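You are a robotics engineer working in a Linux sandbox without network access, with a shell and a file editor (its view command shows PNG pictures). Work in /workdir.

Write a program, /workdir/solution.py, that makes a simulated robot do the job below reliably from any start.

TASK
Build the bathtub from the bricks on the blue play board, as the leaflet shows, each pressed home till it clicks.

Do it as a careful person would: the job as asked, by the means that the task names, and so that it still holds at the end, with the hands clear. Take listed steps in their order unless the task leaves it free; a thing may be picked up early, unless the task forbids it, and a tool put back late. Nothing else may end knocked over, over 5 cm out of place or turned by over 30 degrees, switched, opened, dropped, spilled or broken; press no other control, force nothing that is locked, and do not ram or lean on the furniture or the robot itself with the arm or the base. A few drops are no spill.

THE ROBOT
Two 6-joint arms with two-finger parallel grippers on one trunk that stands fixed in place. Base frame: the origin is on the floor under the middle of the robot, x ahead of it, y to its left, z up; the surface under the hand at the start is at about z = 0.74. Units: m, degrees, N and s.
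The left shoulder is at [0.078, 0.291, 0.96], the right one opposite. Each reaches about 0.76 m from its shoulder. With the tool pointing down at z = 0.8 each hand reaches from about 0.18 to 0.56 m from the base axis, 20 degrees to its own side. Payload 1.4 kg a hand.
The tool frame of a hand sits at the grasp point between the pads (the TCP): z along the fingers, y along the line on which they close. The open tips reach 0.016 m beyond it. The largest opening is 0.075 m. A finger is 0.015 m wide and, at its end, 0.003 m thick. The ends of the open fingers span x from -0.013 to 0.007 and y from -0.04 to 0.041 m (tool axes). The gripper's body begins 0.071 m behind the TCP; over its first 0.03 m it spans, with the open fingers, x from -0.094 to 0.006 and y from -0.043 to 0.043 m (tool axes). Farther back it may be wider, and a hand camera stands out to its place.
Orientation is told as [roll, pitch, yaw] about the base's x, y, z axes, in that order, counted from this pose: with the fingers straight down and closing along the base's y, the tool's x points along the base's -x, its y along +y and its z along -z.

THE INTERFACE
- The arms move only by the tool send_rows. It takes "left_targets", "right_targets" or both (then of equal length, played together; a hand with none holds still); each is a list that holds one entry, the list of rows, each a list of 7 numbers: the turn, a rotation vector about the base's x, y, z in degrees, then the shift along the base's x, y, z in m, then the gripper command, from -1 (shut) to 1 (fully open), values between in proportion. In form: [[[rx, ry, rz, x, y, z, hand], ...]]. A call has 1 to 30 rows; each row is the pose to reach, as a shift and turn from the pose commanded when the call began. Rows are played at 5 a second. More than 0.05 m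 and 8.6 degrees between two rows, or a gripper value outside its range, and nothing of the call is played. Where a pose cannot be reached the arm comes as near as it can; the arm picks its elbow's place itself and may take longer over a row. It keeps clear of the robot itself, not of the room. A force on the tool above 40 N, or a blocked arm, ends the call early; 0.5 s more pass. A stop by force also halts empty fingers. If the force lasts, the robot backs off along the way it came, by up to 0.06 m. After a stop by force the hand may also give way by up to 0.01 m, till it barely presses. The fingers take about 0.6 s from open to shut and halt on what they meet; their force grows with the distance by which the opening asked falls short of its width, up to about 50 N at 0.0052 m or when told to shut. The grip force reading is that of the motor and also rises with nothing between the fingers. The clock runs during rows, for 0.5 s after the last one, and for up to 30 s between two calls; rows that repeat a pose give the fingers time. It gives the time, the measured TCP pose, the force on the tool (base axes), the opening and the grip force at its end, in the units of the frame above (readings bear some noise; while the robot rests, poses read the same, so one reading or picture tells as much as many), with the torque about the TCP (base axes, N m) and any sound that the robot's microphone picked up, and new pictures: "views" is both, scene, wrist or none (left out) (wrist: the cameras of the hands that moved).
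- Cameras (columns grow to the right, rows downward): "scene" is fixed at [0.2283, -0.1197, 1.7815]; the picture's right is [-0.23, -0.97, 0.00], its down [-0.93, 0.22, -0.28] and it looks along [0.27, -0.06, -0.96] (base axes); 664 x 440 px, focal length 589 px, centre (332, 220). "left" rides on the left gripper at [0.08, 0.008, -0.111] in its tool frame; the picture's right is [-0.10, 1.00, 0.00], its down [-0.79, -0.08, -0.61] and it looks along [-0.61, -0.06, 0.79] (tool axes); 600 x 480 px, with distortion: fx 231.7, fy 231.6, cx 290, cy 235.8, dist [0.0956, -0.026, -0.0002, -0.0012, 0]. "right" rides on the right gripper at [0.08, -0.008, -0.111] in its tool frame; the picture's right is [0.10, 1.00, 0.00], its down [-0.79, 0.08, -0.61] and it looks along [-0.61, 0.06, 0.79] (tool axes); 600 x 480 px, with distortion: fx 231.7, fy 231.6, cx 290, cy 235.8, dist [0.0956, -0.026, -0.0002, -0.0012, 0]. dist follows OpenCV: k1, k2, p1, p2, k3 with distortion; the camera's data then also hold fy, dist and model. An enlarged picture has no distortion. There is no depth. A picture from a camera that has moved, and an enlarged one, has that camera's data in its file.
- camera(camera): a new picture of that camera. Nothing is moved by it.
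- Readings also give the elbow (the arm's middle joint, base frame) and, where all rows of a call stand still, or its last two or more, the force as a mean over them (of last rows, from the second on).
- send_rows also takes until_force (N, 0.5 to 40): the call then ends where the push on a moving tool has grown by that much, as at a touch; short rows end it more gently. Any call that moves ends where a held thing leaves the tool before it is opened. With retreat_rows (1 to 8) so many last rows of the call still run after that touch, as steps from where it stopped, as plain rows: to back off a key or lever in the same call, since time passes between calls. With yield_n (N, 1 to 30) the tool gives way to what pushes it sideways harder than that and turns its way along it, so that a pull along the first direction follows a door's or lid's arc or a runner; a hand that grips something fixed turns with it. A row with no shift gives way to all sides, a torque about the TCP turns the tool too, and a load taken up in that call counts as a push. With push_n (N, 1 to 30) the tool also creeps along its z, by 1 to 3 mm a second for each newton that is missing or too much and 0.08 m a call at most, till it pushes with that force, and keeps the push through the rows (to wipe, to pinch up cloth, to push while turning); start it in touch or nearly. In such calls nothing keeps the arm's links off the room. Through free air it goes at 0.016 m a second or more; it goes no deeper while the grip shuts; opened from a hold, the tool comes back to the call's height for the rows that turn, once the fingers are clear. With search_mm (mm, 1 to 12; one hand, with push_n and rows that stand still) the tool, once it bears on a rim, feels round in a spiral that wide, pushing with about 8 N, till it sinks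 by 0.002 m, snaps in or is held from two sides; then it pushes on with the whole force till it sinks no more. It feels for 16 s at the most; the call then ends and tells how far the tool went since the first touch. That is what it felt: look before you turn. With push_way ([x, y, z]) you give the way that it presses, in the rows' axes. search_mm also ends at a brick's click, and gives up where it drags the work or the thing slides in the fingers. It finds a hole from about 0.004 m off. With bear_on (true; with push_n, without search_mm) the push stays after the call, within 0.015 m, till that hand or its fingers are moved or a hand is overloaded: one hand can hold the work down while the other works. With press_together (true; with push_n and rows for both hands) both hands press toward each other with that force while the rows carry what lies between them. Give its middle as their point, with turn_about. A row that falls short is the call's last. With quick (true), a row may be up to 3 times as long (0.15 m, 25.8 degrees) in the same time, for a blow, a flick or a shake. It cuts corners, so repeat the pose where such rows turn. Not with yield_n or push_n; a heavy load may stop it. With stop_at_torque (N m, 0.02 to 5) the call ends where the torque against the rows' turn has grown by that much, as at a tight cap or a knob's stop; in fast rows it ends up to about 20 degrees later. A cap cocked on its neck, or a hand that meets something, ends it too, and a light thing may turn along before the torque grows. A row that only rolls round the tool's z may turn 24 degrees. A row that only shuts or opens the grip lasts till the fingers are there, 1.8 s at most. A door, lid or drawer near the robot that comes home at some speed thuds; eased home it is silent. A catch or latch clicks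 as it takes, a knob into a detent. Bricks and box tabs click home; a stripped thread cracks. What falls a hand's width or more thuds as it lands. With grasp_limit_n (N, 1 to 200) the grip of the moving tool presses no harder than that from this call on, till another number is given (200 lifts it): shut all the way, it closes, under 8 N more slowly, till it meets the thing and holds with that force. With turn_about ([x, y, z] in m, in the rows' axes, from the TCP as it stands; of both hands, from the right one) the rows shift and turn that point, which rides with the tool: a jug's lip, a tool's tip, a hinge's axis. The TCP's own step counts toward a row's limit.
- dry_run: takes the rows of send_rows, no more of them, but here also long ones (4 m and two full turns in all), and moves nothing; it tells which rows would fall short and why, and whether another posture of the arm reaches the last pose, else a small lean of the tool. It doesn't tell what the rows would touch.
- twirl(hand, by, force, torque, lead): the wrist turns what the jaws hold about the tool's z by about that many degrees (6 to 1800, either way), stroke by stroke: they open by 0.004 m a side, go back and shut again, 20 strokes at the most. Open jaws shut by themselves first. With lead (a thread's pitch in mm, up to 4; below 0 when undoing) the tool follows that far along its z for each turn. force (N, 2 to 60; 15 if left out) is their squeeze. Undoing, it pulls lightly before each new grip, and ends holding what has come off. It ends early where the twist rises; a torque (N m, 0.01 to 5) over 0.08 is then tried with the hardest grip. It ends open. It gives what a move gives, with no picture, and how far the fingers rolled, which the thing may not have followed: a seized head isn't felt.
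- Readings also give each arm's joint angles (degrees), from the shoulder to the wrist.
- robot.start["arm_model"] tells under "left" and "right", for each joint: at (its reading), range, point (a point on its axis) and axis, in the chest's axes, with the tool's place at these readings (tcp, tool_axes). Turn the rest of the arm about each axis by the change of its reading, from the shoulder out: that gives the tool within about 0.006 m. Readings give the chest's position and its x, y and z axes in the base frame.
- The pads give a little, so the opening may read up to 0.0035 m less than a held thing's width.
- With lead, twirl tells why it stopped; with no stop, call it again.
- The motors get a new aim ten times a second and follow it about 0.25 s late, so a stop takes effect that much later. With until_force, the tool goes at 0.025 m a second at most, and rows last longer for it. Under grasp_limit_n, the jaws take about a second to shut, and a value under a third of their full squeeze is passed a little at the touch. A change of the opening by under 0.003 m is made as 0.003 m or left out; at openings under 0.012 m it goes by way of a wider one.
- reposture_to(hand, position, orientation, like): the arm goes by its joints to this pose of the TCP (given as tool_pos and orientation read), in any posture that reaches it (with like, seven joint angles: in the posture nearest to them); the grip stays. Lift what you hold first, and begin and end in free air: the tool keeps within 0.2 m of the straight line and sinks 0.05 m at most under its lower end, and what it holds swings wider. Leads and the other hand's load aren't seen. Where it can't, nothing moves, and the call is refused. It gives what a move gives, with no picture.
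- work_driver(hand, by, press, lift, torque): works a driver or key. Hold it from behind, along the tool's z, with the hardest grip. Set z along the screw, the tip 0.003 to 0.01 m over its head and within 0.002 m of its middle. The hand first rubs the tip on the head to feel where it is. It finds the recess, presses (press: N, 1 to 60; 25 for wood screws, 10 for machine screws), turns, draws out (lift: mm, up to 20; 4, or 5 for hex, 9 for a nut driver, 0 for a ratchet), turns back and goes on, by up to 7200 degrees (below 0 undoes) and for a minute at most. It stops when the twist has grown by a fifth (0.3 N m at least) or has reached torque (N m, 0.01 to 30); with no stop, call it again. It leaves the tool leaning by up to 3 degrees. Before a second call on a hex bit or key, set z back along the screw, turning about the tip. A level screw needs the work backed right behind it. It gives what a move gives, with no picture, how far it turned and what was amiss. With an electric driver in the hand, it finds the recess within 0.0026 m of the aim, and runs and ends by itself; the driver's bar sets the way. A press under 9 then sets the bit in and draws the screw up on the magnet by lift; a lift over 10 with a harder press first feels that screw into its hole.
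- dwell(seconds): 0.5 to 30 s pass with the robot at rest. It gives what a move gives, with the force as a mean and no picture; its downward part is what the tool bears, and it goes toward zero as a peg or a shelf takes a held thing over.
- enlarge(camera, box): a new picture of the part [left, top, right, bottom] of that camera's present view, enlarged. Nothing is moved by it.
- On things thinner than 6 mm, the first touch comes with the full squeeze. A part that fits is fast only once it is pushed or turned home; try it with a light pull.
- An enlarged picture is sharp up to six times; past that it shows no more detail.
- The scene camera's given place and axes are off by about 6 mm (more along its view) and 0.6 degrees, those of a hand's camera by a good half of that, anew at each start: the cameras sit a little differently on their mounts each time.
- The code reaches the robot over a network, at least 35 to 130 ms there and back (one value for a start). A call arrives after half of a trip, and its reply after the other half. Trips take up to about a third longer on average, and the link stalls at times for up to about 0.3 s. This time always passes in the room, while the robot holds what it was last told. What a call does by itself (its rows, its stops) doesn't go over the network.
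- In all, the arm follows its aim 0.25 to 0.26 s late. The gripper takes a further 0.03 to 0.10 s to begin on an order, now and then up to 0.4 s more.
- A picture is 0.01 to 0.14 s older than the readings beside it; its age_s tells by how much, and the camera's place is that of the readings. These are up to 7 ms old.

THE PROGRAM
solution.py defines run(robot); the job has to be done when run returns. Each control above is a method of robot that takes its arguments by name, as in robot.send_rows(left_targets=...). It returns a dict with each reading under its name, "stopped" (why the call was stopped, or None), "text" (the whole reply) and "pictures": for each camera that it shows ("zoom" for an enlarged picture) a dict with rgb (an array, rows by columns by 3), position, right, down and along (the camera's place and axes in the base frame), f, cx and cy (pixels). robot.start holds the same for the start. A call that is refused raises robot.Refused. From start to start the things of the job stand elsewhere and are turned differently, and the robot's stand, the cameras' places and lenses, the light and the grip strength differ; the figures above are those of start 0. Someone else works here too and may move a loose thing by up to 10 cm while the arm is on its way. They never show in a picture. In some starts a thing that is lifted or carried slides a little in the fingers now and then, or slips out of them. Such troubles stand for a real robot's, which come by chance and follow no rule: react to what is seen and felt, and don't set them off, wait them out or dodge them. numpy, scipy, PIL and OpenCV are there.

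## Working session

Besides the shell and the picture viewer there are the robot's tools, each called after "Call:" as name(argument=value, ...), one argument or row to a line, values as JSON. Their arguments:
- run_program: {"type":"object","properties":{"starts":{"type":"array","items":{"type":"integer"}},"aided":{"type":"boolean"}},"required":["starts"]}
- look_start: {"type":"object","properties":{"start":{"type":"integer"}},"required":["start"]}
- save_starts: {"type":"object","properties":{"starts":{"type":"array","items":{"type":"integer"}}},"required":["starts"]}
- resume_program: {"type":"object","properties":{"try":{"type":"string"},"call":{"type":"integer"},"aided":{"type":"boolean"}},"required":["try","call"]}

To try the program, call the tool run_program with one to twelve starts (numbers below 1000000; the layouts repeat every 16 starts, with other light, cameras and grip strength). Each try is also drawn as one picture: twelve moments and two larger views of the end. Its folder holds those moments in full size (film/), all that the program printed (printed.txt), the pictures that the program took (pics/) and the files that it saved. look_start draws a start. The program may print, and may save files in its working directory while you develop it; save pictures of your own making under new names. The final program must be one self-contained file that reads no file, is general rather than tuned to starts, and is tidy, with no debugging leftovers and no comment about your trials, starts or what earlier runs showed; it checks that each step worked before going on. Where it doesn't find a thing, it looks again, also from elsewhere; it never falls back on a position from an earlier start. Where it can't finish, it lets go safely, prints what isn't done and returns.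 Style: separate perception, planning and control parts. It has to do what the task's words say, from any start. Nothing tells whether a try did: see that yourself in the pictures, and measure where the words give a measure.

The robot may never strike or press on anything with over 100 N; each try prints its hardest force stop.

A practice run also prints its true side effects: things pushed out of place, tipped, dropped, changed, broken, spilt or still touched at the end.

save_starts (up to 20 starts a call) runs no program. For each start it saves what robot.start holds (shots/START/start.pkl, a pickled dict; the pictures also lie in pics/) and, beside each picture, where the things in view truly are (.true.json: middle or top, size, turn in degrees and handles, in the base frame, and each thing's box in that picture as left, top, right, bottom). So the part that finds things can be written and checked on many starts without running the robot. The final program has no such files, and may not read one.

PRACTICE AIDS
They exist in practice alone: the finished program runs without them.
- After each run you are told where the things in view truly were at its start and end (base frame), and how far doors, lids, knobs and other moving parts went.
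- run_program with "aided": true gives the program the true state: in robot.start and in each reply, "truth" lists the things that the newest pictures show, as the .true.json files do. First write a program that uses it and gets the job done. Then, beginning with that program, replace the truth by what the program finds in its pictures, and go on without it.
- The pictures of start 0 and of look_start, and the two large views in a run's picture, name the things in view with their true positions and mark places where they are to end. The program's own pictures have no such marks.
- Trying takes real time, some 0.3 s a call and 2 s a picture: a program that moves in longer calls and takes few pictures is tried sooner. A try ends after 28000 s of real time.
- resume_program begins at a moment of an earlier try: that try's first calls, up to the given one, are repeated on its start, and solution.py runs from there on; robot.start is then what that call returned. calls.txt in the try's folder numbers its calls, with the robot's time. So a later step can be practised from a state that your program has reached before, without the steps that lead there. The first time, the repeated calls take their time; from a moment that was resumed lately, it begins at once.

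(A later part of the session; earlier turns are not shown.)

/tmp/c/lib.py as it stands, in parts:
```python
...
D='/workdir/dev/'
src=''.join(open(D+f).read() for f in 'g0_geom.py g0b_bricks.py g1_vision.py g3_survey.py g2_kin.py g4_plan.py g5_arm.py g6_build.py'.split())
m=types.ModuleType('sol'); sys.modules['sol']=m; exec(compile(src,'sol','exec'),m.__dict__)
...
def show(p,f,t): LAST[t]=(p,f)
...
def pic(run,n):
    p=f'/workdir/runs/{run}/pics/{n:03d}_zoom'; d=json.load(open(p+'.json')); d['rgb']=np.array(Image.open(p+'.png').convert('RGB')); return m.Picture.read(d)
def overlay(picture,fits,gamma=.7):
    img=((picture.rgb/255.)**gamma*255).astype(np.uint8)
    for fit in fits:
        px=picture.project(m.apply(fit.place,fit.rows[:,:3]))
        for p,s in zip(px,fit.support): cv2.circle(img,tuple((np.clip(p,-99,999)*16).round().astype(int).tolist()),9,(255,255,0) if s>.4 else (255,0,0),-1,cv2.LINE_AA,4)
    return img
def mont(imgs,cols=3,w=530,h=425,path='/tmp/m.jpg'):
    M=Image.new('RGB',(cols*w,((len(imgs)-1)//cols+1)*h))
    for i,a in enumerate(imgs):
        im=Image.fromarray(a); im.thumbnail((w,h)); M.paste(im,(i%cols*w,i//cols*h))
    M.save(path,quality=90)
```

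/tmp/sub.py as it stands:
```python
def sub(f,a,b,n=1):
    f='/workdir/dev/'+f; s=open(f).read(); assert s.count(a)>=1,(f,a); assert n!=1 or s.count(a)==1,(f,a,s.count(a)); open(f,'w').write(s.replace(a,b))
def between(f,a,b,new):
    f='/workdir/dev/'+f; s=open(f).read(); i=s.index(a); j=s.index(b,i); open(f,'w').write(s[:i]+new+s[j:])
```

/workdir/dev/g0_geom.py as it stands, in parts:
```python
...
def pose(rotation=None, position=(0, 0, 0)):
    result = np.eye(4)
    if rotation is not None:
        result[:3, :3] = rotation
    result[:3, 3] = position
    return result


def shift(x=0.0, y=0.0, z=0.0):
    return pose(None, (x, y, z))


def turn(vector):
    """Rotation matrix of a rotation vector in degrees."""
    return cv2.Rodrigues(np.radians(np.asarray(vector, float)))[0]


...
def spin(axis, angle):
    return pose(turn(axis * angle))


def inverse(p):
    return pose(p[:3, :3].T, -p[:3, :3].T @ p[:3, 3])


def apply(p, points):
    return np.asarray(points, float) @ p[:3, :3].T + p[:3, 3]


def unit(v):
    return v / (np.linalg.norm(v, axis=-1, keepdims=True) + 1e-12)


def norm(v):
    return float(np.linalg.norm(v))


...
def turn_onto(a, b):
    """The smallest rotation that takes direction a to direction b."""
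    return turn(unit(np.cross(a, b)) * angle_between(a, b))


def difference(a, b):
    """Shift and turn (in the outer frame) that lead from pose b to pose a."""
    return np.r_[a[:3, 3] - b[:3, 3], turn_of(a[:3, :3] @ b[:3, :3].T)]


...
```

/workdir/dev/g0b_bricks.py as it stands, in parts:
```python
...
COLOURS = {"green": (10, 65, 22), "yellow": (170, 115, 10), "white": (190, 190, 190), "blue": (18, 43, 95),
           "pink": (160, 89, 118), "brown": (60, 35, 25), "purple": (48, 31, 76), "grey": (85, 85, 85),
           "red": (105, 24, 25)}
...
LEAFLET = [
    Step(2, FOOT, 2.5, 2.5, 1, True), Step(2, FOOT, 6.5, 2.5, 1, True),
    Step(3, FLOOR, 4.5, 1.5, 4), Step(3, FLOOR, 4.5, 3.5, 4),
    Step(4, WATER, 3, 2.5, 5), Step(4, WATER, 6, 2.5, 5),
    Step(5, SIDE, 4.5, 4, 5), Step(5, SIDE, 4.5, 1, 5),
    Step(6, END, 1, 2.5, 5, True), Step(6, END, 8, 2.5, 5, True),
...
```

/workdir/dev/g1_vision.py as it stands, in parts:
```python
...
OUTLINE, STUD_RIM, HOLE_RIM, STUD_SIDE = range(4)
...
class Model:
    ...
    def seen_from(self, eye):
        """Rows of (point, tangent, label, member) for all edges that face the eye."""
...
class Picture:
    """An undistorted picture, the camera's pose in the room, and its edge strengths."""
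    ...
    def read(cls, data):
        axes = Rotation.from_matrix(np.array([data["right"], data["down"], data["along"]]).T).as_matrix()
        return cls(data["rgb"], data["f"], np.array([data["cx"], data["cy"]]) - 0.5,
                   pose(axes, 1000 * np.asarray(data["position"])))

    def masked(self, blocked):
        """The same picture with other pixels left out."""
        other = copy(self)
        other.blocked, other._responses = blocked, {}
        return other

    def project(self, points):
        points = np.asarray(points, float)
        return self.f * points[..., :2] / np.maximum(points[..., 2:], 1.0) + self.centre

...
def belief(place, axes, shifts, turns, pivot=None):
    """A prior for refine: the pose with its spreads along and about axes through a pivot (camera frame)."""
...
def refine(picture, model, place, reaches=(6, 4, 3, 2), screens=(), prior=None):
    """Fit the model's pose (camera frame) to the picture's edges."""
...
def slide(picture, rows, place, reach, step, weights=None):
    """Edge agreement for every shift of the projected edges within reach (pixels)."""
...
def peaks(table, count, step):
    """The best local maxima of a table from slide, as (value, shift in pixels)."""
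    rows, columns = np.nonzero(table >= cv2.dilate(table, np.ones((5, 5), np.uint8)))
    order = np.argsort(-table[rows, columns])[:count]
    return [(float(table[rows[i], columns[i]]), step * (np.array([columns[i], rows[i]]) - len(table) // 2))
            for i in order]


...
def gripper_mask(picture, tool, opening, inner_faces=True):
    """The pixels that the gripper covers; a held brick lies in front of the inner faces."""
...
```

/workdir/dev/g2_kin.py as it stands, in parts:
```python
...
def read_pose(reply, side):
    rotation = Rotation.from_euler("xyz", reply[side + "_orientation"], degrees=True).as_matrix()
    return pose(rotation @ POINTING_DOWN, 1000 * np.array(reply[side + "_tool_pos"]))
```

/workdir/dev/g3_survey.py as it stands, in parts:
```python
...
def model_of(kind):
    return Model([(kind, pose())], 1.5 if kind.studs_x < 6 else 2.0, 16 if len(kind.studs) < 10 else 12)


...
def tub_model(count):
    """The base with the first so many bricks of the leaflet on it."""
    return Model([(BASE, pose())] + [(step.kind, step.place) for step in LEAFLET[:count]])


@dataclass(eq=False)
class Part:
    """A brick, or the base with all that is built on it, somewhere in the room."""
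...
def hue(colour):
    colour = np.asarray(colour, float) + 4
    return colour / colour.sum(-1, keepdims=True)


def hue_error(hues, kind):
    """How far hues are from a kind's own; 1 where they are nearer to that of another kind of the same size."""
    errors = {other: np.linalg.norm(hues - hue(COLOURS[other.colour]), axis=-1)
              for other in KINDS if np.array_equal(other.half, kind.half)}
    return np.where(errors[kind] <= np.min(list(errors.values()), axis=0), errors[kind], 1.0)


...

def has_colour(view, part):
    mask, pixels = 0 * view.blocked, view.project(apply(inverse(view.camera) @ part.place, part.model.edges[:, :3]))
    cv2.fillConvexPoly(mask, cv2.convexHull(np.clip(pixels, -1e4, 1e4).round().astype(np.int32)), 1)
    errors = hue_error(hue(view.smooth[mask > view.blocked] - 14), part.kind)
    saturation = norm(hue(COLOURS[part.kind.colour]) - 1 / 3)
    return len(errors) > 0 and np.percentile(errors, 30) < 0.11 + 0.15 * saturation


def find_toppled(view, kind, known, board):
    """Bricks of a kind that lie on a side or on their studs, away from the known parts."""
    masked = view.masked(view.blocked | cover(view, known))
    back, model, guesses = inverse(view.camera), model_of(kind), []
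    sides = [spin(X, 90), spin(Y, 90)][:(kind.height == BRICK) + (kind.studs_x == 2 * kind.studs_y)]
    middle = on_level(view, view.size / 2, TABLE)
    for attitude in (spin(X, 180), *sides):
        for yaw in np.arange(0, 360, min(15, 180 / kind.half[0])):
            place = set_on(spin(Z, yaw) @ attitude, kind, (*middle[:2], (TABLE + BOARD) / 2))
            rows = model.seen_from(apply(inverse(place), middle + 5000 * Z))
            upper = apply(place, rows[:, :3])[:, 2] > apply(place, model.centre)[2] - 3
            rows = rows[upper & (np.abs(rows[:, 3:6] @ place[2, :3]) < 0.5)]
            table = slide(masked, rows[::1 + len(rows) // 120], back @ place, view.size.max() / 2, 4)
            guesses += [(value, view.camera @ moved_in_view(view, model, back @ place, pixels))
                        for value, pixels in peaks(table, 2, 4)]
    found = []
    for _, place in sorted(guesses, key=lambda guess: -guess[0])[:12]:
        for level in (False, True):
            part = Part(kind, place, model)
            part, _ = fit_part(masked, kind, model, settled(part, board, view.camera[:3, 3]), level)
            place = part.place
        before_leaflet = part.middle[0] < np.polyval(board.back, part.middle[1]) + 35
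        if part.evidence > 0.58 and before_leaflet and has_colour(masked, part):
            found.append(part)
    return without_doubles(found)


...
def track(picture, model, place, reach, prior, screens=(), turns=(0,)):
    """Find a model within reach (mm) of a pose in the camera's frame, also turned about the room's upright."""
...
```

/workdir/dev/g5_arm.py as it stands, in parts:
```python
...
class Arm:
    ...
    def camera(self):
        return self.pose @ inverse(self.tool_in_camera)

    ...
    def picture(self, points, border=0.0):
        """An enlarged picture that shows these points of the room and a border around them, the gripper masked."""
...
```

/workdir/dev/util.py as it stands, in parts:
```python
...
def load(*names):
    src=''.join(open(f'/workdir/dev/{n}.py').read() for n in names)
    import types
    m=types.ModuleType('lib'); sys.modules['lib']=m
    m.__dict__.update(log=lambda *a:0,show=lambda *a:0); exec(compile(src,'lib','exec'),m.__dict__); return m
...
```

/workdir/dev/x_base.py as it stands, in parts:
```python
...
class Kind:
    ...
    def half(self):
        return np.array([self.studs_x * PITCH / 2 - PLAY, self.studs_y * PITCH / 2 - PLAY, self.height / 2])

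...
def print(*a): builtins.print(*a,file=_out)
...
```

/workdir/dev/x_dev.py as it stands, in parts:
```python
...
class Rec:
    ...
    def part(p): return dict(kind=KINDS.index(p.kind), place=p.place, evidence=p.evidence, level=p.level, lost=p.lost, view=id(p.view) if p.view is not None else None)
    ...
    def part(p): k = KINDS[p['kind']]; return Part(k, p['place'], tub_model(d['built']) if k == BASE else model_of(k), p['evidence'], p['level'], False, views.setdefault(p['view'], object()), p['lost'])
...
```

```bash
cd /workdir; cp -r dev dev_039; cd dev; cat /tmp/sub.py; python - <<'E'
exec(open('/tmp/sub.py').read())
sub('g3_survey.py','''@dataclass
class Held:''','''def intrudes(part, others):
    """Whether a brick lies within the others, given as (model, pose): then it is only their edges that it fits."""
    inner = np.vstack([part.kind.studs + (x, y, z)
                       for x, y, z in product((-4, 4), (-4, 4), np.arange(3, part.kind.height - 1, 3))])
    return any((model.distance(apply(inverse(place) @ part.place, inner)) == 0).mean() > 0.08
               for model, place in others)


@cache
def aspects(kind):
    """The ways in which a brick may be turned toward an eye over it, each with some of the edges that then show."""
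    model, result = model_of(kind), []
    for polar in range(0, 181, 20):
        count = max(1, round(kind.symmetry * np.sin(np.radians(polar)) / 20))
        for azimuth in np.arange(count) * kind.symmetry / count:
            rotation = turn(polar * X) @ turn(azimuth * Z)
            rows = model.seen_from(model.centre + 170 * rotation[2])
            rows = rows[np.isin(rows[:, 6], (OUTLINE, STUD_RIM))]
            result.append((pose(rotation) @ shift(*-model.centre), rows[::1 + len(rows) // 100]))
    return result


def find_tumbled(picture, part, others, depths=(-8, 8)):
    """The brick anywhere in the picture, in whatever attitude it has come to rest, or None.

    The depths tell how much farther from the camera than its known place it may be."""
    model, back, ray = part.model, inverse(picture.camera), unit(picture.ray(picture.size / 2))
    distance, guesses = norm(apply(back, part.middle)), []
    angles = np.arange(0, 360, min(15, 270 / part.kind.half[0]))
    for depth, (aspect, rows) in product(depths, aspects(part.kind)):
        facing = pose(turn_onto(Z, ray) @ turn(180 * X), (distance + depth) * ray)
        places = [facing @ spin(Z, angle) @ aspect for angle in angles]
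        options = [(*peaks(slide(picture, rows, place, 240, 8), 1, 8)[0], place) for place in places]
        for value, pixels, place in sorted(options, key=lambda option: -option[0])[:2]:
            place = pose(turn_onto(ray, picture.ray(picture.size / 2 + pixels))) @ place
            guesses.append((value, place))
    screens, fits = [(other, back @ place) for other, place in others], []
    for _, place in sorted(guesses, key=lambda guess: -guess[0])[:60]:
        prior = belief(place, np.eye(3), (8, 8, 8), (10, 10, 10), apply(place, model.centre))
        fits.append(refine(picture, model, place, (14, 10, 7, 5, 4, 3, 2, 2), prior=prior))
    for fit in sorted(fits, key=lambda option: -option.score)[:8]:
        fit = refine(picture, model, fit.place, (4, 3, 2, 2), screens)
        evidence = fit.support.sum() / len(model.seen_from(inverse(fit.place)[:3, 3]))
        found = replace(part, place=picture.camera @ fit.place, evidence=evidence, level=False, lost=False)
        show(picture, fit, 'tumbled')
        log(' tumbled %.2f/%.2f ev %.2f' % (fit.score, fit.weakest, evidence), found.middle, 'tilt %.0f' % found.tilt, has_colour(picture, found), intrudes(found, others))
        if fit.score > 0.7 and evidence > 0.6 and has_colour(picture, found) and not intrudes(found, others):
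            return found
    return None


@dataclass
class Held:''')
E
cd /tmp/c; cat > c.py <<'E'
from lib import *
import time
imgs=[]
def nominal(run,p,side,width):
    st=pickle.load(open(f'/workdir/shots/{run.split("start")[1]}/start.pkl','rb'))
    tool=m.inverse(m.Picture.read(st['pictures'][side]).camera)@m.read_pose(st,side)
    p.blocked=cv2.dilate(m.gripper_mask(p,tool,width),np.ones((15,15),np.uint8))
def fit_tub(p,tub):
    back=m.inverse(p.camera); best=None
    for far in (0,-10,10,-20,20):
        pl=back@tub.place; pl=m.shift(*far*m.unit(pl[:3,3]))@pl
        f=m.track(p,tub.model,pl,30,m.belief(pl,back[:3,:3],(15,15,10),(5,5,6)),(),(0,-4,4))
        if best is None or f.score>best.score: best=f
        if best.score>.72: break
    tub.place=p.camera@best.place; print('tub %.2f'%best.score)
def test(p,part,others,**kw):
    t=time.time(); fits=[]; m.show=lambda p,f,t: fits.append(f)
    r=m.find_tumbled(p,part,others,**kw); print('->',None if r is None else r.middle,'%.1fs'%(time.time()-t)); imgs.append(overlay(p,[fits[-1] if r else fits[0]]))
if __name__=='__main__':
    run='039_start106'
    for n in (502,642,484):
        p=pic(run,n); nominal(run,p,'left',75)
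        ray=p.camera[:3,:3]@p.ray(p.size/2); c=p.camera[:3,3]+ray*(750-p.camera[2,3])/ray[2]
        test(p,m.Part(m.END,m.shift(*c-[0,0,9.6]),m.model_of(m.END)),[])
    p=pic(run,584); nominal(run,p,'right',0)
    tub=m.Part(m.BASE,m.pose(m.turn(-90*m.Z),(485,-229,747)),m.tub_model(9)); fit_tub(p,tub)
    test(p,m.Part(m.END,tub.place@m.LEAFLET[9].place,m.model_of(m.END)),[(tub.model,tub.place)],depths=(-8,8,24))
    run='039_start100'
    for n in (950,1015):
        p=pic(run,n); nominal(run,p,'right',0)
        tub=m.Part(m.BASE,m.pose(m.turn(-89*m.Z),(498,-224,747)),m.tub_model(17)); fit_tub(p,tub)
        test(p,m.Part(m.SPOUT,tub.place@m.LEAFLET[17].place,m.model_of(m.SPOUT)),[(tub.model,tub.place)],depths=(-8,8,24))
    mont(imgs)
E
python c.py
```

```text
def sub(f,a,b,n=1):
    f='/workdir/dev/'+f; s=open(f).read(); assert s.count(a)>=1,(f,a); assert n!=1 or s.count(a)==1,(f,a,s.count(a)); open(f,'w').write(s.replace(a,b))
def between(f,a,b,new):
    f='/workdir/dev/'+f; s=open(f).read(); i=s.index(a); j=s.index(b,i); open(f,'w').write(s[:i]+new+s[j:])
 tumbled 0.90/0.87 ev 0.87 [433.28  -4.57 752.88] tilt 116 True False
-> [433.28  -4.57 752.88] 2.9s
 tumbled 0.84/0.83 ev 0.78 [433.73  -3.92 752.27] tilt 117 True False
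-> [433.73  -3.92 752.27] 2.9s
 tumbled 0.36/0.27 ev 0.36 [589.37  25.07 761.44] tilt 103 False False
 tumbled 0.35/0.27 ev 0.35 [577.66  24.63 772.16] tilt 102 False False
 tumbled 0.35/0.31 ev 0.31 [571.58   1.38 779.42] tilt 46 False False
 tumbled 0.34/0.23 ev 0.34 [572.53  21.37 779.07] tilt 109 False False
 tumbled 0.35/0.25 ev 0.35 [583.28  21.47 763.66] tilt 42 False False
 tumbled 0.33/0.28 ev 0.33 [595.27  20.27 759.26] tilt 69 False False
 tumbled 0.32/0.25 ev 0.32 [569.91  21.32 775.98] tilt 42 False False
 tumbled 0.32/0.26 ev 0.32 [578.37  18.12 771.3 ] tilt 136 False False
-> None 3.0s
tub 0.81
 tumbled 0.93/0.90 ev 0.93 [ 435.81 -253.55  798.42] tilt 171 False False
 tumbled 0.70/0.69 ev 0.44 [ 478.52 -294.09  783.64] tilt 110 False True
 tumbled 0.76/0.72 ev 0.72 [ 436.72 -231.89  789.56] tilt 148 False False
 tumbled 0.79/0.68 ev 0.31 [ 442.96 -259.41  766.33] tilt 81 False True
 tumbled 0.74/0.68 ev 0.58 [ 439.02 -254.73  778.31] tilt 111 False True
 tumbled 0.69/0.57 ev 0.53 [ 478.67 -239.37  801.62] tilt 122 False False
 tumbled 0.73/0.62 ev 0.65 [ 436.67 -234.45  797.24] tilt 158 False False
 tumbled 0.58/0.52 ev 0.30 [ 443.5  -233.4   764.07] tilt 105 False True
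-> None 4.0s
tub 0.70
 tumbled 0.79/0.71 ev 0.79 [ 472.61 -271.12  837.17] tilt 103 True False
-> [ 472.61 -271.12  837.17] 1.5s
tub 0.69
 tumbled 0.81/0.60 ev 0.74 [ 483.31 -268.95  803.59] tilt 176 True True
 tumbled 0.76/0.64 ev 0.76 [ 474.91 -269.71  819.54] tilt 105 True True
 tumbled 0.76/0.69 ev 0.76 [ 484.66 -283.46  844.37] tilt 89 True False
-> [ 484.66 -283.46  844.37] 1.5s
```

View /tmp/m.jpg

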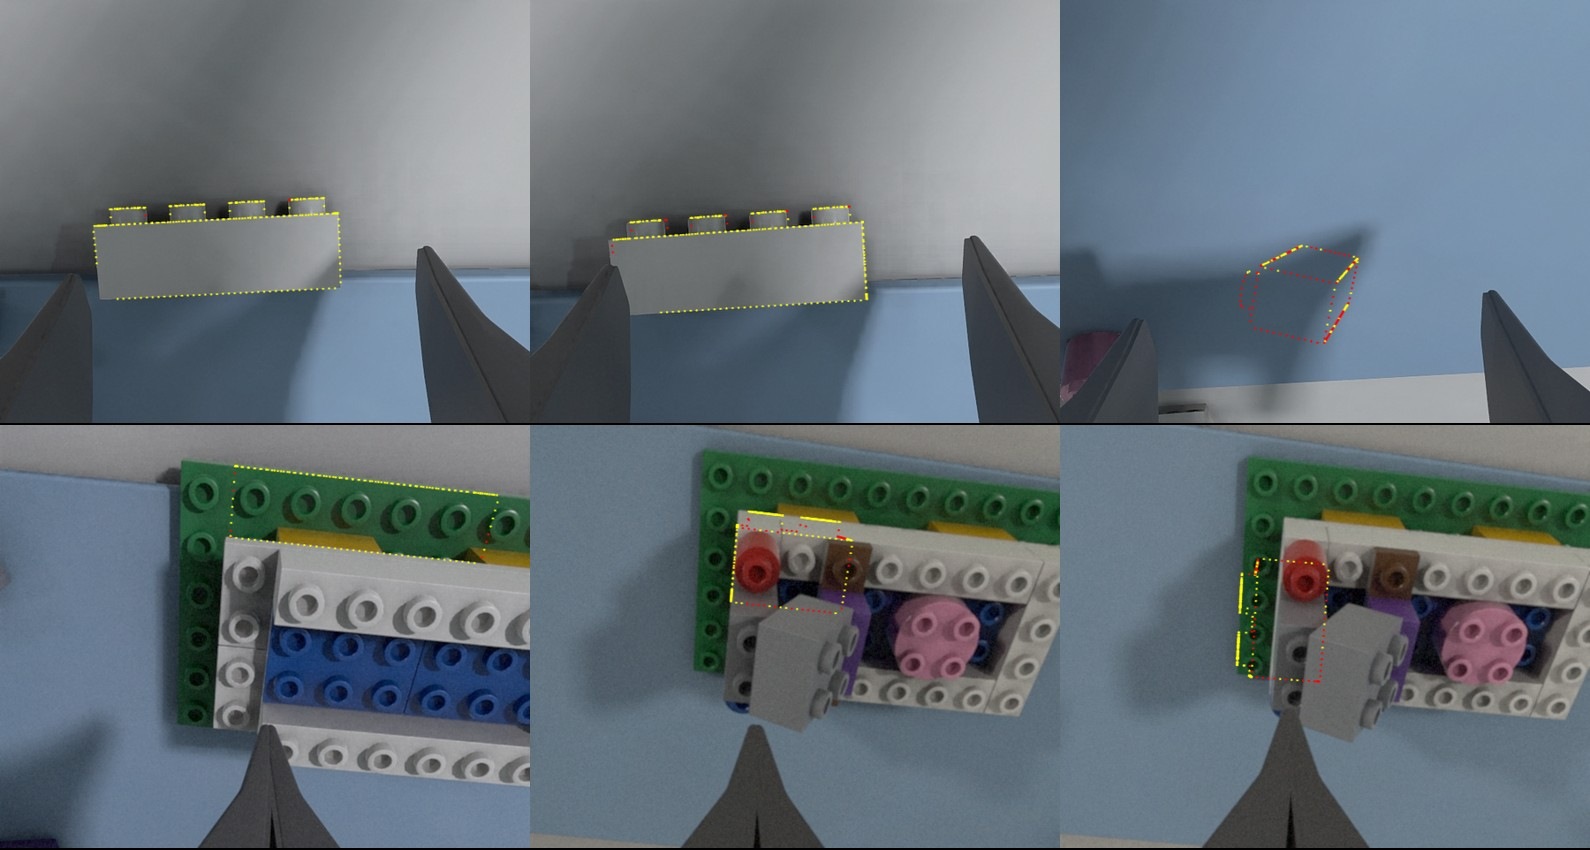

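```bash
cd /workdir/dev; python - <<'E'
exec(open('/tmp/sub.py').read())
sub('g3_survey.py','''def has_colour(view, part):
''','''def has_colour(view, part, share=30):
    """Whether at least this share (per cent) of a brick's place in the picture has the brick's colour."""
''')
sub('g3_survey.py','np.percentile(errors, 30) <','np.percentile(errors, share) <')
sub('g3_survey.py','''@cache
def aspects(kind):''','''def unexplained(picture, others):
    """The picture without the edges that the others, given as (model, pose), account for."""
    back, blocked = inverse(picture.camera), picture.blocked.copy()
    for model, place in others:
        fit = track(picture, model, back @ place, 12, belief(back @ place, back[:3, :3], (10, 10, 4), (2, 2, 4)))
        if fit.score > 0.55:
            for pixel in picture.project(apply(fit.place, fit.rows[fit.support > 0.5, :3])):
                cv2.circle(blocked, pixel.round().astype(int).tolist(), 6, 1, -1)
    return picture.masked(blocked)


@cache
def aspects(kind):''')
between('g3_survey.py','def find_tumbled(','@dataclass\nclass Held','''def find_tumbled(picture, part, others, depths):
    """The brick anywhere in the picture, in whatever attitude it has come to rest, or None.

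    The depths tell how much farther from the camera than its known place it may be."""
    model, ray, rest = part.model, unit(picture.ray(picture.size / 2)), unexplained(picture, others)
    distance, guesses, found = norm(part.middle - picture.camera[:3, 3]), [], []
    for depth, (aspect, rows) in product(depths, aspects(part.kind)):
        facing = pose(turn_onto(Z, ray) @ turn(180 * X), (distance + depth) * ray)
        places = [facing @ spin(Z, angle) @ aspect for angle in np.arange(0, 360, min(15, 270 / part.kind.half[0]))]
        options = [(*peaks(slide(rest, rows, place, 240, 8), 1, 8)[0], place) for place in places]
        guesses += sorted(options, key=lambda option: -option[0])[:3]
    for _, pixels, place in sorted(guesses, key=lambda guess: -guess[0])[:100]:
        place = pose(turn_onto(ray, picture.ray(picture.size / 2 + pixels))) @ place
        prior = belief(place, np.eye(3), (8, 8, 8), (10, 10, 10), apply(place, model.centre))
        fit = refine(rest, model, place, (14, 10, 7, 5, 4, 3, 2, 2), prior=prior)
        evidence = fit.support.sum() / len(model.seen_from(inverse(fit.place)[:3, 3]))
        brick = replace(part, place=picture.camera @ fit.place, evidence=evidence, level=False, lost=False)
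        if fit.score > 0.6 and evidence > 0.4: log(' tumbled %.2f/%.2f ev %.2f' % (fit.score, fit.weakest, evidence), brick.middle, 'tilt %.0f' % brick.tilt, has_colour(picture, brick, 85), intrudes(brick, others), show(rest, fit, 'tumbled'))
        if fit.score > 0.68 and evidence > 0.5 and has_colour(picture, brick, 85) and not intrudes(brick, others):
            found.append(brick)
    return max(found, key=lambda option: option.evidence, default=None)


''')
E
cd /tmp/c; python - <<'E'
s=open('c.py').read()
i=s.index('def test'); j=s.index("if __name__")
s=s[:i]+'''def test(p,part,others,depths=(-8,8)):
    t=time.time(); fits=[]; L=[]; m.show=lambda p,f,t: fits.append((p,f)); m.log=lambda *a: L.append(a)
    r=m.find_tumbled(p,part,others,depths); print('->',None if r is None else (r.middle,round(r.tilt),round(r.evidence,2)),'%.1fs'%(time.time()-t),len(L))
    seen=[]
    for a in sorted(L,key=lambda a:a[0][-4:],reverse=True):
        if not any(m.norm(a[1]-b)<3 for b in seen) and len(seen)<4: print('   ',*a); seen.append(a[1])
    fits.sort(key=lambda e:-e[1].support.sum() if r is None else m.norm(m.difference(p.camera@e[1].place,r.place)))
    img=overlay(p,[fits[0][1]] if fits else [])
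    if fits: img[fits[0][0].blocked>0]//=2
    imgs.append(img); return r
'''+s[j:]
open('c.py','w').write(s)
E
python c.py
```

```text
-> (array([433.27,  -4.56, 752.9 ]), 116, np.float32(0.87)) 3.2s 19
     tumbled 0.89/0.87 ev 0.87 [433.32  -4.62 752.81] tilt 116 True False None
     tumbled 0.62/0.47 ev 0.62 [446.07   0.14 765.98] tilt 107 False False None
     tumbled 0.65/0.56 ev 0.61 [425.32  -5.06 766.7 ] tilt 123 True False None
     tumbled 0.65/0.64 ev 0.61 [430.01  -8.43 763.26] tilt 103 True False None
-> (array([433.59,  -4.42, 752.61]), 116, np.float32(0.84)) 3.2s 19
     tumbled 0.89/0.87 ev 0.84 [433.59  -4.42 752.61] tilt 116 True False None
     tumbled 0.64/0.54 ev 0.64 [428.06   6.77 764.95] tilt 108 True False None
     tumbled 0.69/0.60 ev 0.63 [421.07  -4.16 773.26] tilt 135 True False None
     tumbled 0.66/0.58 ev 0.63 [434.62  -2.11 750.26] tilt 117 True False None
-> None 3.1s 0
tub 0.81
-> None 4.0s 9
     tumbled 0.78/0.63 ev 0.58 [ 485.   -295.21  794.86] tilt 92 False False None
     tumbled 0.76/0.61 ev 0.57 [ 483.29 -294.84  797.83] tilt 91 False False None
     tumbled 0.73/0.67 ev 0.54 [ 488.26 -297.09  780.66] tilt 113 False False None
     tumbled 0.63/0.54 ev 0.49 [ 494.77 -299.34  772.72] tilt 142 False True None
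tub 0.70
-> None 2.1s 8
     tumbled 0.69/0.67 ev 0.58 [ 458.51 -286.2   798.23] tilt 98 False False None
     tumbled 0.78/0.73 ev 0.53 [ 455.22 -283.4   823.39] tilt 98 False False None
     tumbled 0.76/0.72 ev 0.52 [ 454.24 -282.89  830.6 ] tilt 98 False False None
     tumbled 0.63/0.53 ev 0.47 [ 459.62 -285.75  812.09] tilt 128 False False None
tub 0.69
-> None 2.0s 12
     tumbled 0.78/0.74 ev 0.59 [ 454.68 -284.73  812.08] tilt 98 False False None
     tumbled 0.64/0.48 ev 0.54 [ 455.38 -285.1   805.35] tilt 98 False False None
     tumbled 0.76/0.55 ev 0.53 [ 454.7  -281.91  825.87] tilt 150 False False None
     tumbled 0.74/0.51 ev 0.52 [ 458.74 -284.27  798.15] tilt 168 False False None
```

View /tmp/m.jpg

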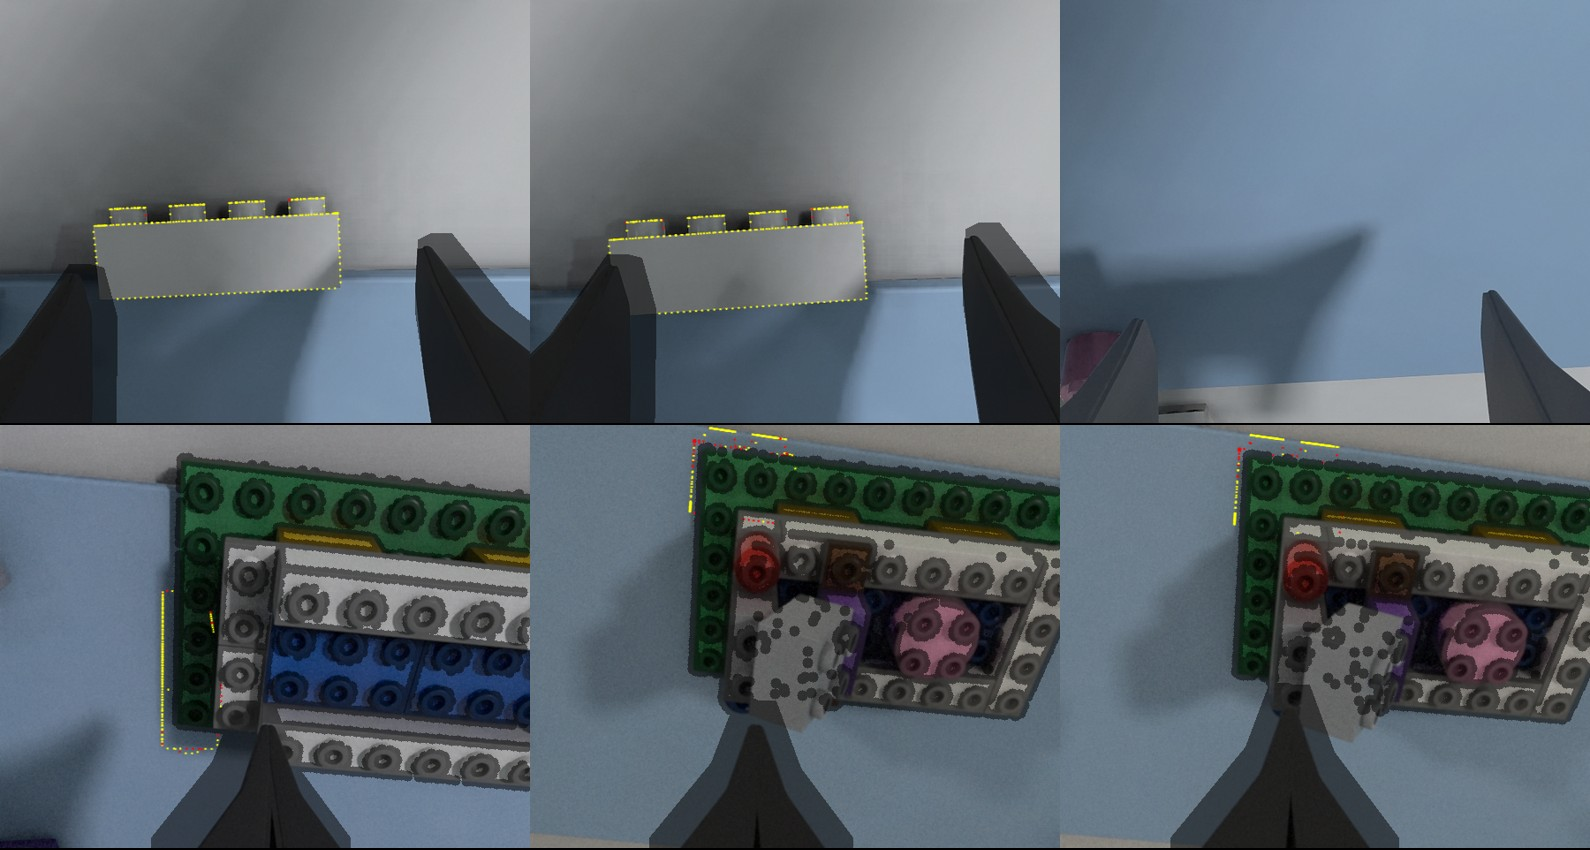

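```bash
cd /workdir/dev; python - <<'E'
exec(open('/tmp/sub.py').read())
between('g3_survey.py','def has_colour(','def find_toppled','''def like_colour(colours, kind):
    """Which colours of a picture's smoothed pixels may be those of a kind; a strong hue varies more with the light."""
    return hue_error(hue(colours - 14), kind) < 0.11 + 0.15 * norm(hue(COLOURS[kind.colour]) - 1 / 3)


def has_colour(view, part, share=0.3):
    """Whether this share of a brick's place in the picture has the brick's colour."""
    mask, pixels = 0 * view.blocked, view.project(apply(inverse(view.camera) @ part.place, part.model.edges[:, :3]))
    cv2.fillConvexPoly(mask, cv2.convexHull(np.clip(pixels, -1e4, 1e4).round().astype(np.int32)), 1)
    alike = like_colour(view.smooth[mask > view.blocked], part.kind)
    return alike.sum() > share * len(alike)


''')
between('g3_survey.py','def unexplained(','@cache\ndef aspects','''def unexplained(picture, kind, others):
    """The picture without the areas of another colour than a kind's, and the edges that the others account for."""
    foreign = cv2.medianBlur((~like_colour(picture.smooth, kind)).astype(np.uint8), 9)
    back, blocked = inverse(picture.camera), picture.blocked | cv2.erode(foreign, np.ones((15, 15), np.uint8))
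    for model, place in others:
        fit = track(picture, model, back @ place, 12, belief(back @ place, back[:3, :3], (10, 10, 4), (2, 2, 4)))
        if fit.score > 0.55:
            shown = np.minimum(fit.support, np.convolve(fit.support, np.ones(7) / 7, "same")) > 0.6
            for pixel in picture.project(apply(fit.place, fit.rows[shown, :3])):
                cv2.circle(blocked, pixel.round().astype(int).tolist(), 5, 1, -1)
    return picture.masked(blocked)


def extent(picture, place, rows):
    """How many small cells of the picture these edge rows run through; edges seen end on count for little."""
    return len(np.unique(picture.project(apply(place, rows[:, :3])) // 6, axis=0))


''')
sub('g3_survey.py','unexplained(picture, others)\n','unexplained(picture, part.kind, others)\n')
sub('g3_survey.py','''        evidence = fit.support.sum() / len(model.seen_from(inverse(fit.place)[:3, 3]))
        brick = replace''','''        shown, facing = fit.rows[fit.support > 0.4], model.seen_from(inverse(fit.place)[:3, 3])
        evidence = extent(picture, fit.place, shown) / extent(picture, fit.place, facing)
        brick = replace''')
sub('g3_survey.py','brick, 85)','brick, 0.85)',2)
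sub('g3_survey.py','if fit.score > 0.6 and evidence > 0.4: log','if fit.score > 0.5 and evidence > 0.35: log')
E
cd /tmp/c; python c.py
```

```text
-> (array([433.27,  -4.56, 752.9 ]), 116, 0.95) 3.4s 38
     tumbled 0.90/0.87 ev 0.95 [433.27  -4.56 752.9 ] tilt 116 True False None
     tumbled 0.62/0.39 ev 0.66 [433.57 -14.13 753.33] tilt 116 True False None
     tumbled 0.67/0.56 ev 0.66 [431.9   -3.69 755.64] tilt 116 True False None
     tumbled 0.67/0.53 ev 0.66 [427.06  -5.34 760.04] tilt 79 True False None
-> (array([433.59,  -4.42, 752.61]), 116, 0.88) 3.4s 43
     tumbled 0.89/0.87 ev 0.88 [433.59  -4.42 752.61] tilt 116 True False None
     tumbled 0.78/0.31 ev 0.70 [418.74  -4.91 780.36] tilt 147 True False None
     tumbled 0.66/0.58 ev 0.66 [434.62  -2.11 750.26] tilt 117 True False None
     tumbled 0.51/0.38 ev 0.64 [427.62  -4.29 759.23] tilt 101 True False None
-> None 3.1s 23
     tumbled 0.92/0.83 ev 0.49 [598.71  40.39 778.66] tilt 118 False False None
     tumbled 0.94/0.87 ev 0.46 [585.13  38.22 785.89] tilt 118 False False None
     tumbled 0.93/0.83 ev 0.46 [602.22  42.51 794.18] tilt 114 True False None
     tumbled 0.92/0.86 ev 0.46 [584.52  29.86 786.41] tilt 116 False False None
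tub 0.81
-> None 4.3s 30
     tumbled 0.72/0.64 ev 0.58 [ 493.29 -296.83  782.  ] tilt 162 False False None
     tumbled 0.64/0.54 ev 0.57 [ 494.65 -299.31  772.88] tilt 142 False True None
     tumbled 0.55/0.33 ev 0.57 [ 484.56 -297.55  785.78] tilt 164 False False None
     tumbled 0.75/0.62 ev 0.56 [ 483.76 -295.16  795.45] tilt 94 False False None
tub 0.70
-> (array([ 501.81, -262.58,  840.08]), 62, 0.67) 2.2s 24
     tumbled 0.72/0.68 ev 0.67 [ 501.81 -262.58  840.08] tilt 62 True False None
     tumbled 0.60/0.50 ev 0.54 [ 462.26 -286.43  798.93] tilt 170 False True None
     tumbled 0.61/0.45 ev 0.51 [ 497.92 -263.77  850.2 ] tilt 117 True False None
     tumbled 0.51/0.46 ev 0.49 [ 454.32 -285.18  819.31] tilt 91 False False None
tub 0.69
-> None 2.2s 24
     tumbled 0.75/0.68 ev 0.57 [ 459.16 -285.37  795.06] tilt 171 False False None
     tumbled 0.57/0.45 ev 0.52 [ 500.85 -260.41  839.98] tilt 118 True False None
     tumbled 0.71/0.58 ev 0.52 [ 459.38 -285.49  791.73] tilt 172 False False None
     tumbled 0.60/0.48 ev 0.49 [ 453.92 -284.68  817.38] tilt 178 False False None
```

View /tmp/m.jpg

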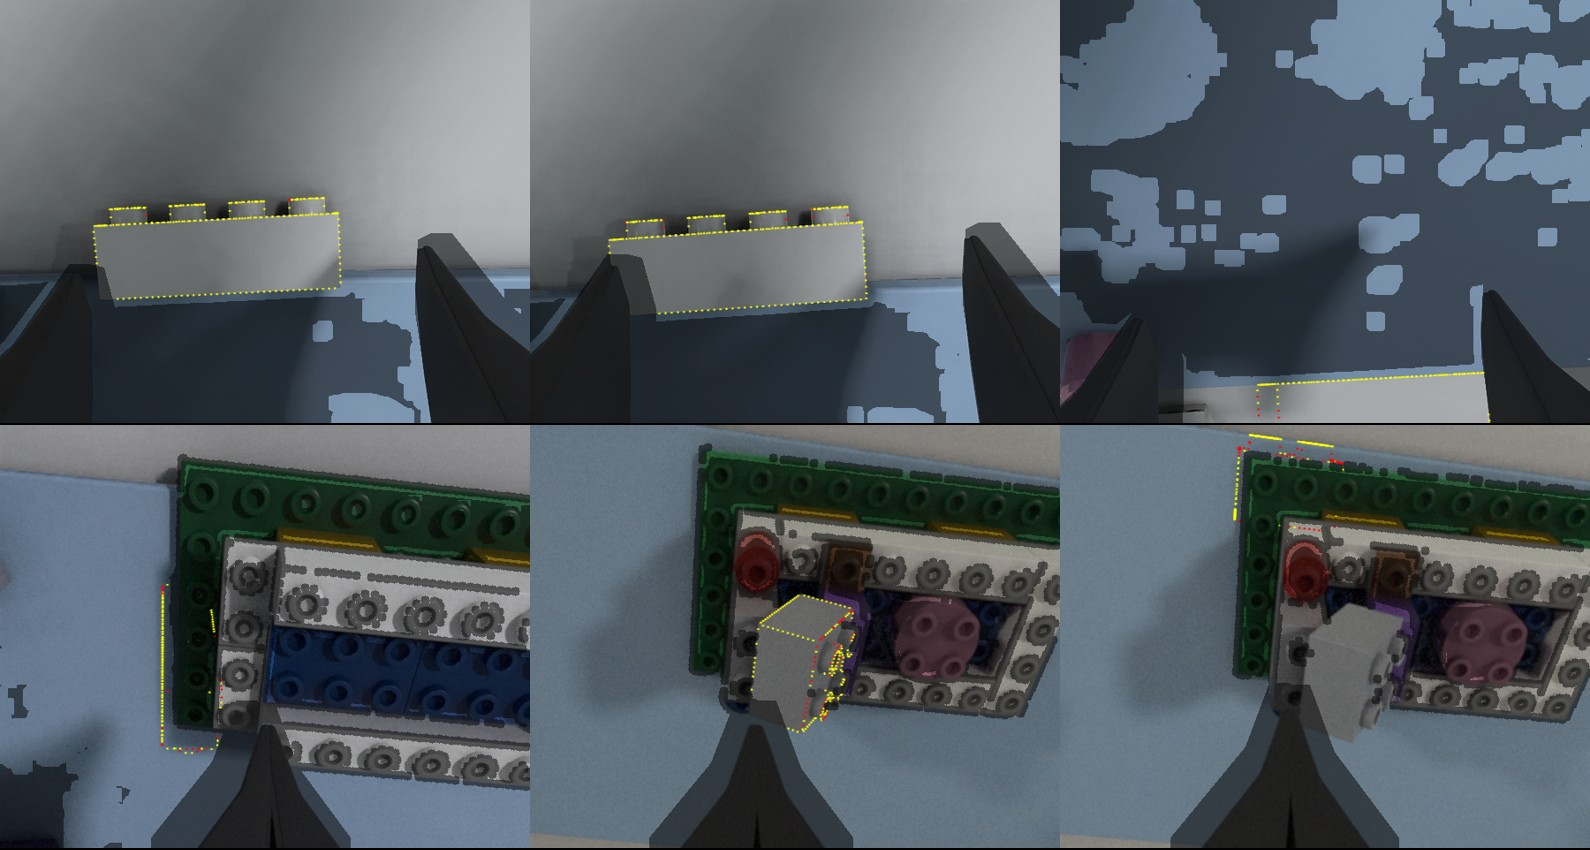

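```bash
cd /workdir/dev; python - <<'E'
exec(open('/tmp/sub.py').read())
between('g3_survey.py','def find_tumbled(','@dataclass\nclass Held','''def rough_places(picture, kind, distances):
    """Poses in the camera's frame, in all attitudes and at these distances, that suit the picture's edges best."""
    ray, guesses = unit(picture.ray(picture.size / 2)), []
    for distance, (aspect, rows) in product(distances, aspects(kind)):
        facing = pose(turn_onto(Z, ray) @ turn(180 * X), distance * ray)
        places = [facing @ spin(Z, angle) @ aspect for angle in np.arange(0, 360, min(15, 270 / kind.half[0]))]
        options = [(*peaks(slide(picture, rows, place, 240, 8), 1, 8)[0], place) for place in places]
        guesses += sorted(options, key=lambda option: -option[0])[:3]
    return [pose(turn_onto(ray, picture.ray(picture.size / 2 + pixels))) @ place
            for _, pixels, place in sorted(guesses, key=lambda guess: -guess[0])[:150]]


def find_tumbled(picture, part, others, depths):
    """The brick anywhere in the picture, in whatever attitude it has come to rest, or None.

    The depths tell how much farther from the camera than its known place it may be."""
    model, rest, back = part.model, unexplained(picture, part.kind, others), inverse(picture.camera)

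    def fitted(place):
        prior = belief(place, np.eye(3), (8, 8, 8), (10, 10, 10), apply(place, model.centre))
        fit = refine(rest, model, place, (14, 10, 7, 5, 4, 3, 2, 2), prior=prior)
        shown, facing = fit.rows[fit.support > 0.4], model.seen_from(inverse(fit.place)[:3, 3])
        brick = replace(part, place=picture.camera @ fit.place, level=False, lost=False, evidence=0.0)
        if fit.score > 0.45 and has_colour(picture, brick, 0.85) and not intrudes(brick, others):
            brick.evidence = extent(picture, fit.place, shown) / extent(picture, fit.place, facing)
            if brick.evidence > 0.45: log(' tumbled %.2f/%.2f ev %.2f' % (fit.score, fit.weakest, brick.evidence), brick.middle, 'tilt %.0f' % brick.tilt, show(rest, fit, 'tumbled'))
        return brick

    distances = norm(part.middle - picture.camera[:3, 3]) + np.array(depths)
    bricks = sorted(map(fitted, rough_places(rest, part.kind, distances)), key=lambda brick: -brick.evidence)[:4]
    for brick, axis, angle in product(list(bricks), (X, Y, Z), (-50, -25, -12, 12, 25, 50)):
        bricks.append(fitted(back @ brick.place @ shift(*model.centre) @ spin(axis, angle) @ shift(*-model.centre)))
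    best = max(bricks, key=lambda brick: brick.evidence)
    return best if best.evidence > 0.64 else None


''')
E
cd /tmp/c; sed -i 's/len(seen)<4/len(seen)<2/' c.py; python c.py
cat > d.py <<'E'
# false finds: pictures of the tub with the hand empty / first looks at other bricks, searched for bricks that are not there
from c import *
import re,sys
part=int(sys.argv[1])
m.log=lambda *a:None; m.show=lambda *a:None
out=[]
run='039_start106'
for n,built,place in ((719,9,(455,-329,3)),(861,9,(455,-329,3)),(975,9,(455,-329,3)),(610,9,(455,-329,3)))[part::2]:
    p=pic(run,n); nominal(run,p,'right',0); best=None
    for yaw in (place[2],place[2]+180):
        tub=m.Part(m.BASE,m.pose(m.turn(yaw*m.Z),(*place[:2],747)),m.tub_model(built)); fit_tub(p,tub)
        back=m.inverse(p.camera); s=m.refine(p,tub.model,back@tub.place,(2,2)).score
        if best is None or s>best[0]: best=(s,tub)
    tub=best[1]
    if best[0]<.62: continue
    for kind in (m.END,m.SIDE,m.PIPE,m.SPOUT,m.WATER,m.FOOT,m.COLD,m.TRAY):
        L=[]; m.log=lambda *a:L.append(float(a[0][-4:])); t=time.time()
        r=m.find_tumbled(p,m.Part(kind,tub.place@m.LEAFLET[9].place,m.model_of(kind)),[(tub.model,tub.place)],(-8,8,24))
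        print(n,kind,max(L,default=0),None if r is None else (r.middle,r.tilt),'%.0fs'%(time.time()-t),flush=True)
E
(python d.py 0 > d0.txt &  python d.py 1 > d1.txt; wait); cat d0.txt d1.txt | grep -v ^tub
```

```text
-> (array([433.27,  -4.56, 752.9 ]), 116, 0.95) 4.8s 93
     tumbled 0.90/0.87 ev 0.95 [433.27  -4.56 752.9 ] tilt 116 None
     tumbled 0.51/0.42 ev 0.70 [428.03  -4.46 758.57] tilt 102 None
-> (array([433.6 ,  -4.42, 752.59]), 116, 0.88) 4.9s 96
     tumbled 0.89/0.87 ev 0.88 [433.59  -4.42 752.61] tilt 116 None
     tumbled 0.78/0.31 ev 0.70 [418.74  -4.91 780.36] tilt 147 None
-> None 4.4s 9
     tumbled 0.95/0.89 ev 0.50 [602.36  41.05 794.14] tilt 118 None
     tumbled 0.92/0.82 ev 0.49 [590.17  31.27 800.82] tilt 117 None
tub 0.81
-> None 5.6s 3
     tumbled 0.48/0.28 ev 0.48 [ 466.12 -310.49  798.05] tilt 172 None
     tumbled 0.47/0.39 ev 0.48 [ 462.13 -308.68  806.94] tilt 140 None
tub 0.70
-> (array([ 501.8 , -262.58,  840.1 ]), 62, 0.68) 3.7s 29
     tumbled 0.72/0.68 ev 0.68 [ 501.8  -262.58  840.1 ] tilt 62 None
     tumbled 0.58/0.44 ev 0.57 [ 499.29 -263.25  846.8 ] tilt 117 None
tub 0.69
-> None 3.6s 10
     tumbled 0.53/0.48 ev 0.53 [ 497.27 -261.03  846.71] tilt 118 None
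     tumbled 0.57/0.45 ev 0.52 [ 500.85 -260.41  839.98] tilt 118 None
975 white 1x4 brick 0.48 None 6s
975 white 1x6 brick 0 None 8s
975 grey 1x2 brick 0.55 None 4s
975 grey 2x2 brick 0.46 None 3s
975 blue 2x3 plate 0.52 None 5s
975 yellow 2x4 brick 0 None 5s
975 blue 1x1 round brick 0.49 None 2s
975 brown 1x4 plate 0 None 4ssol:316: RuntimeWarning: divide by zero encountered in divide
```

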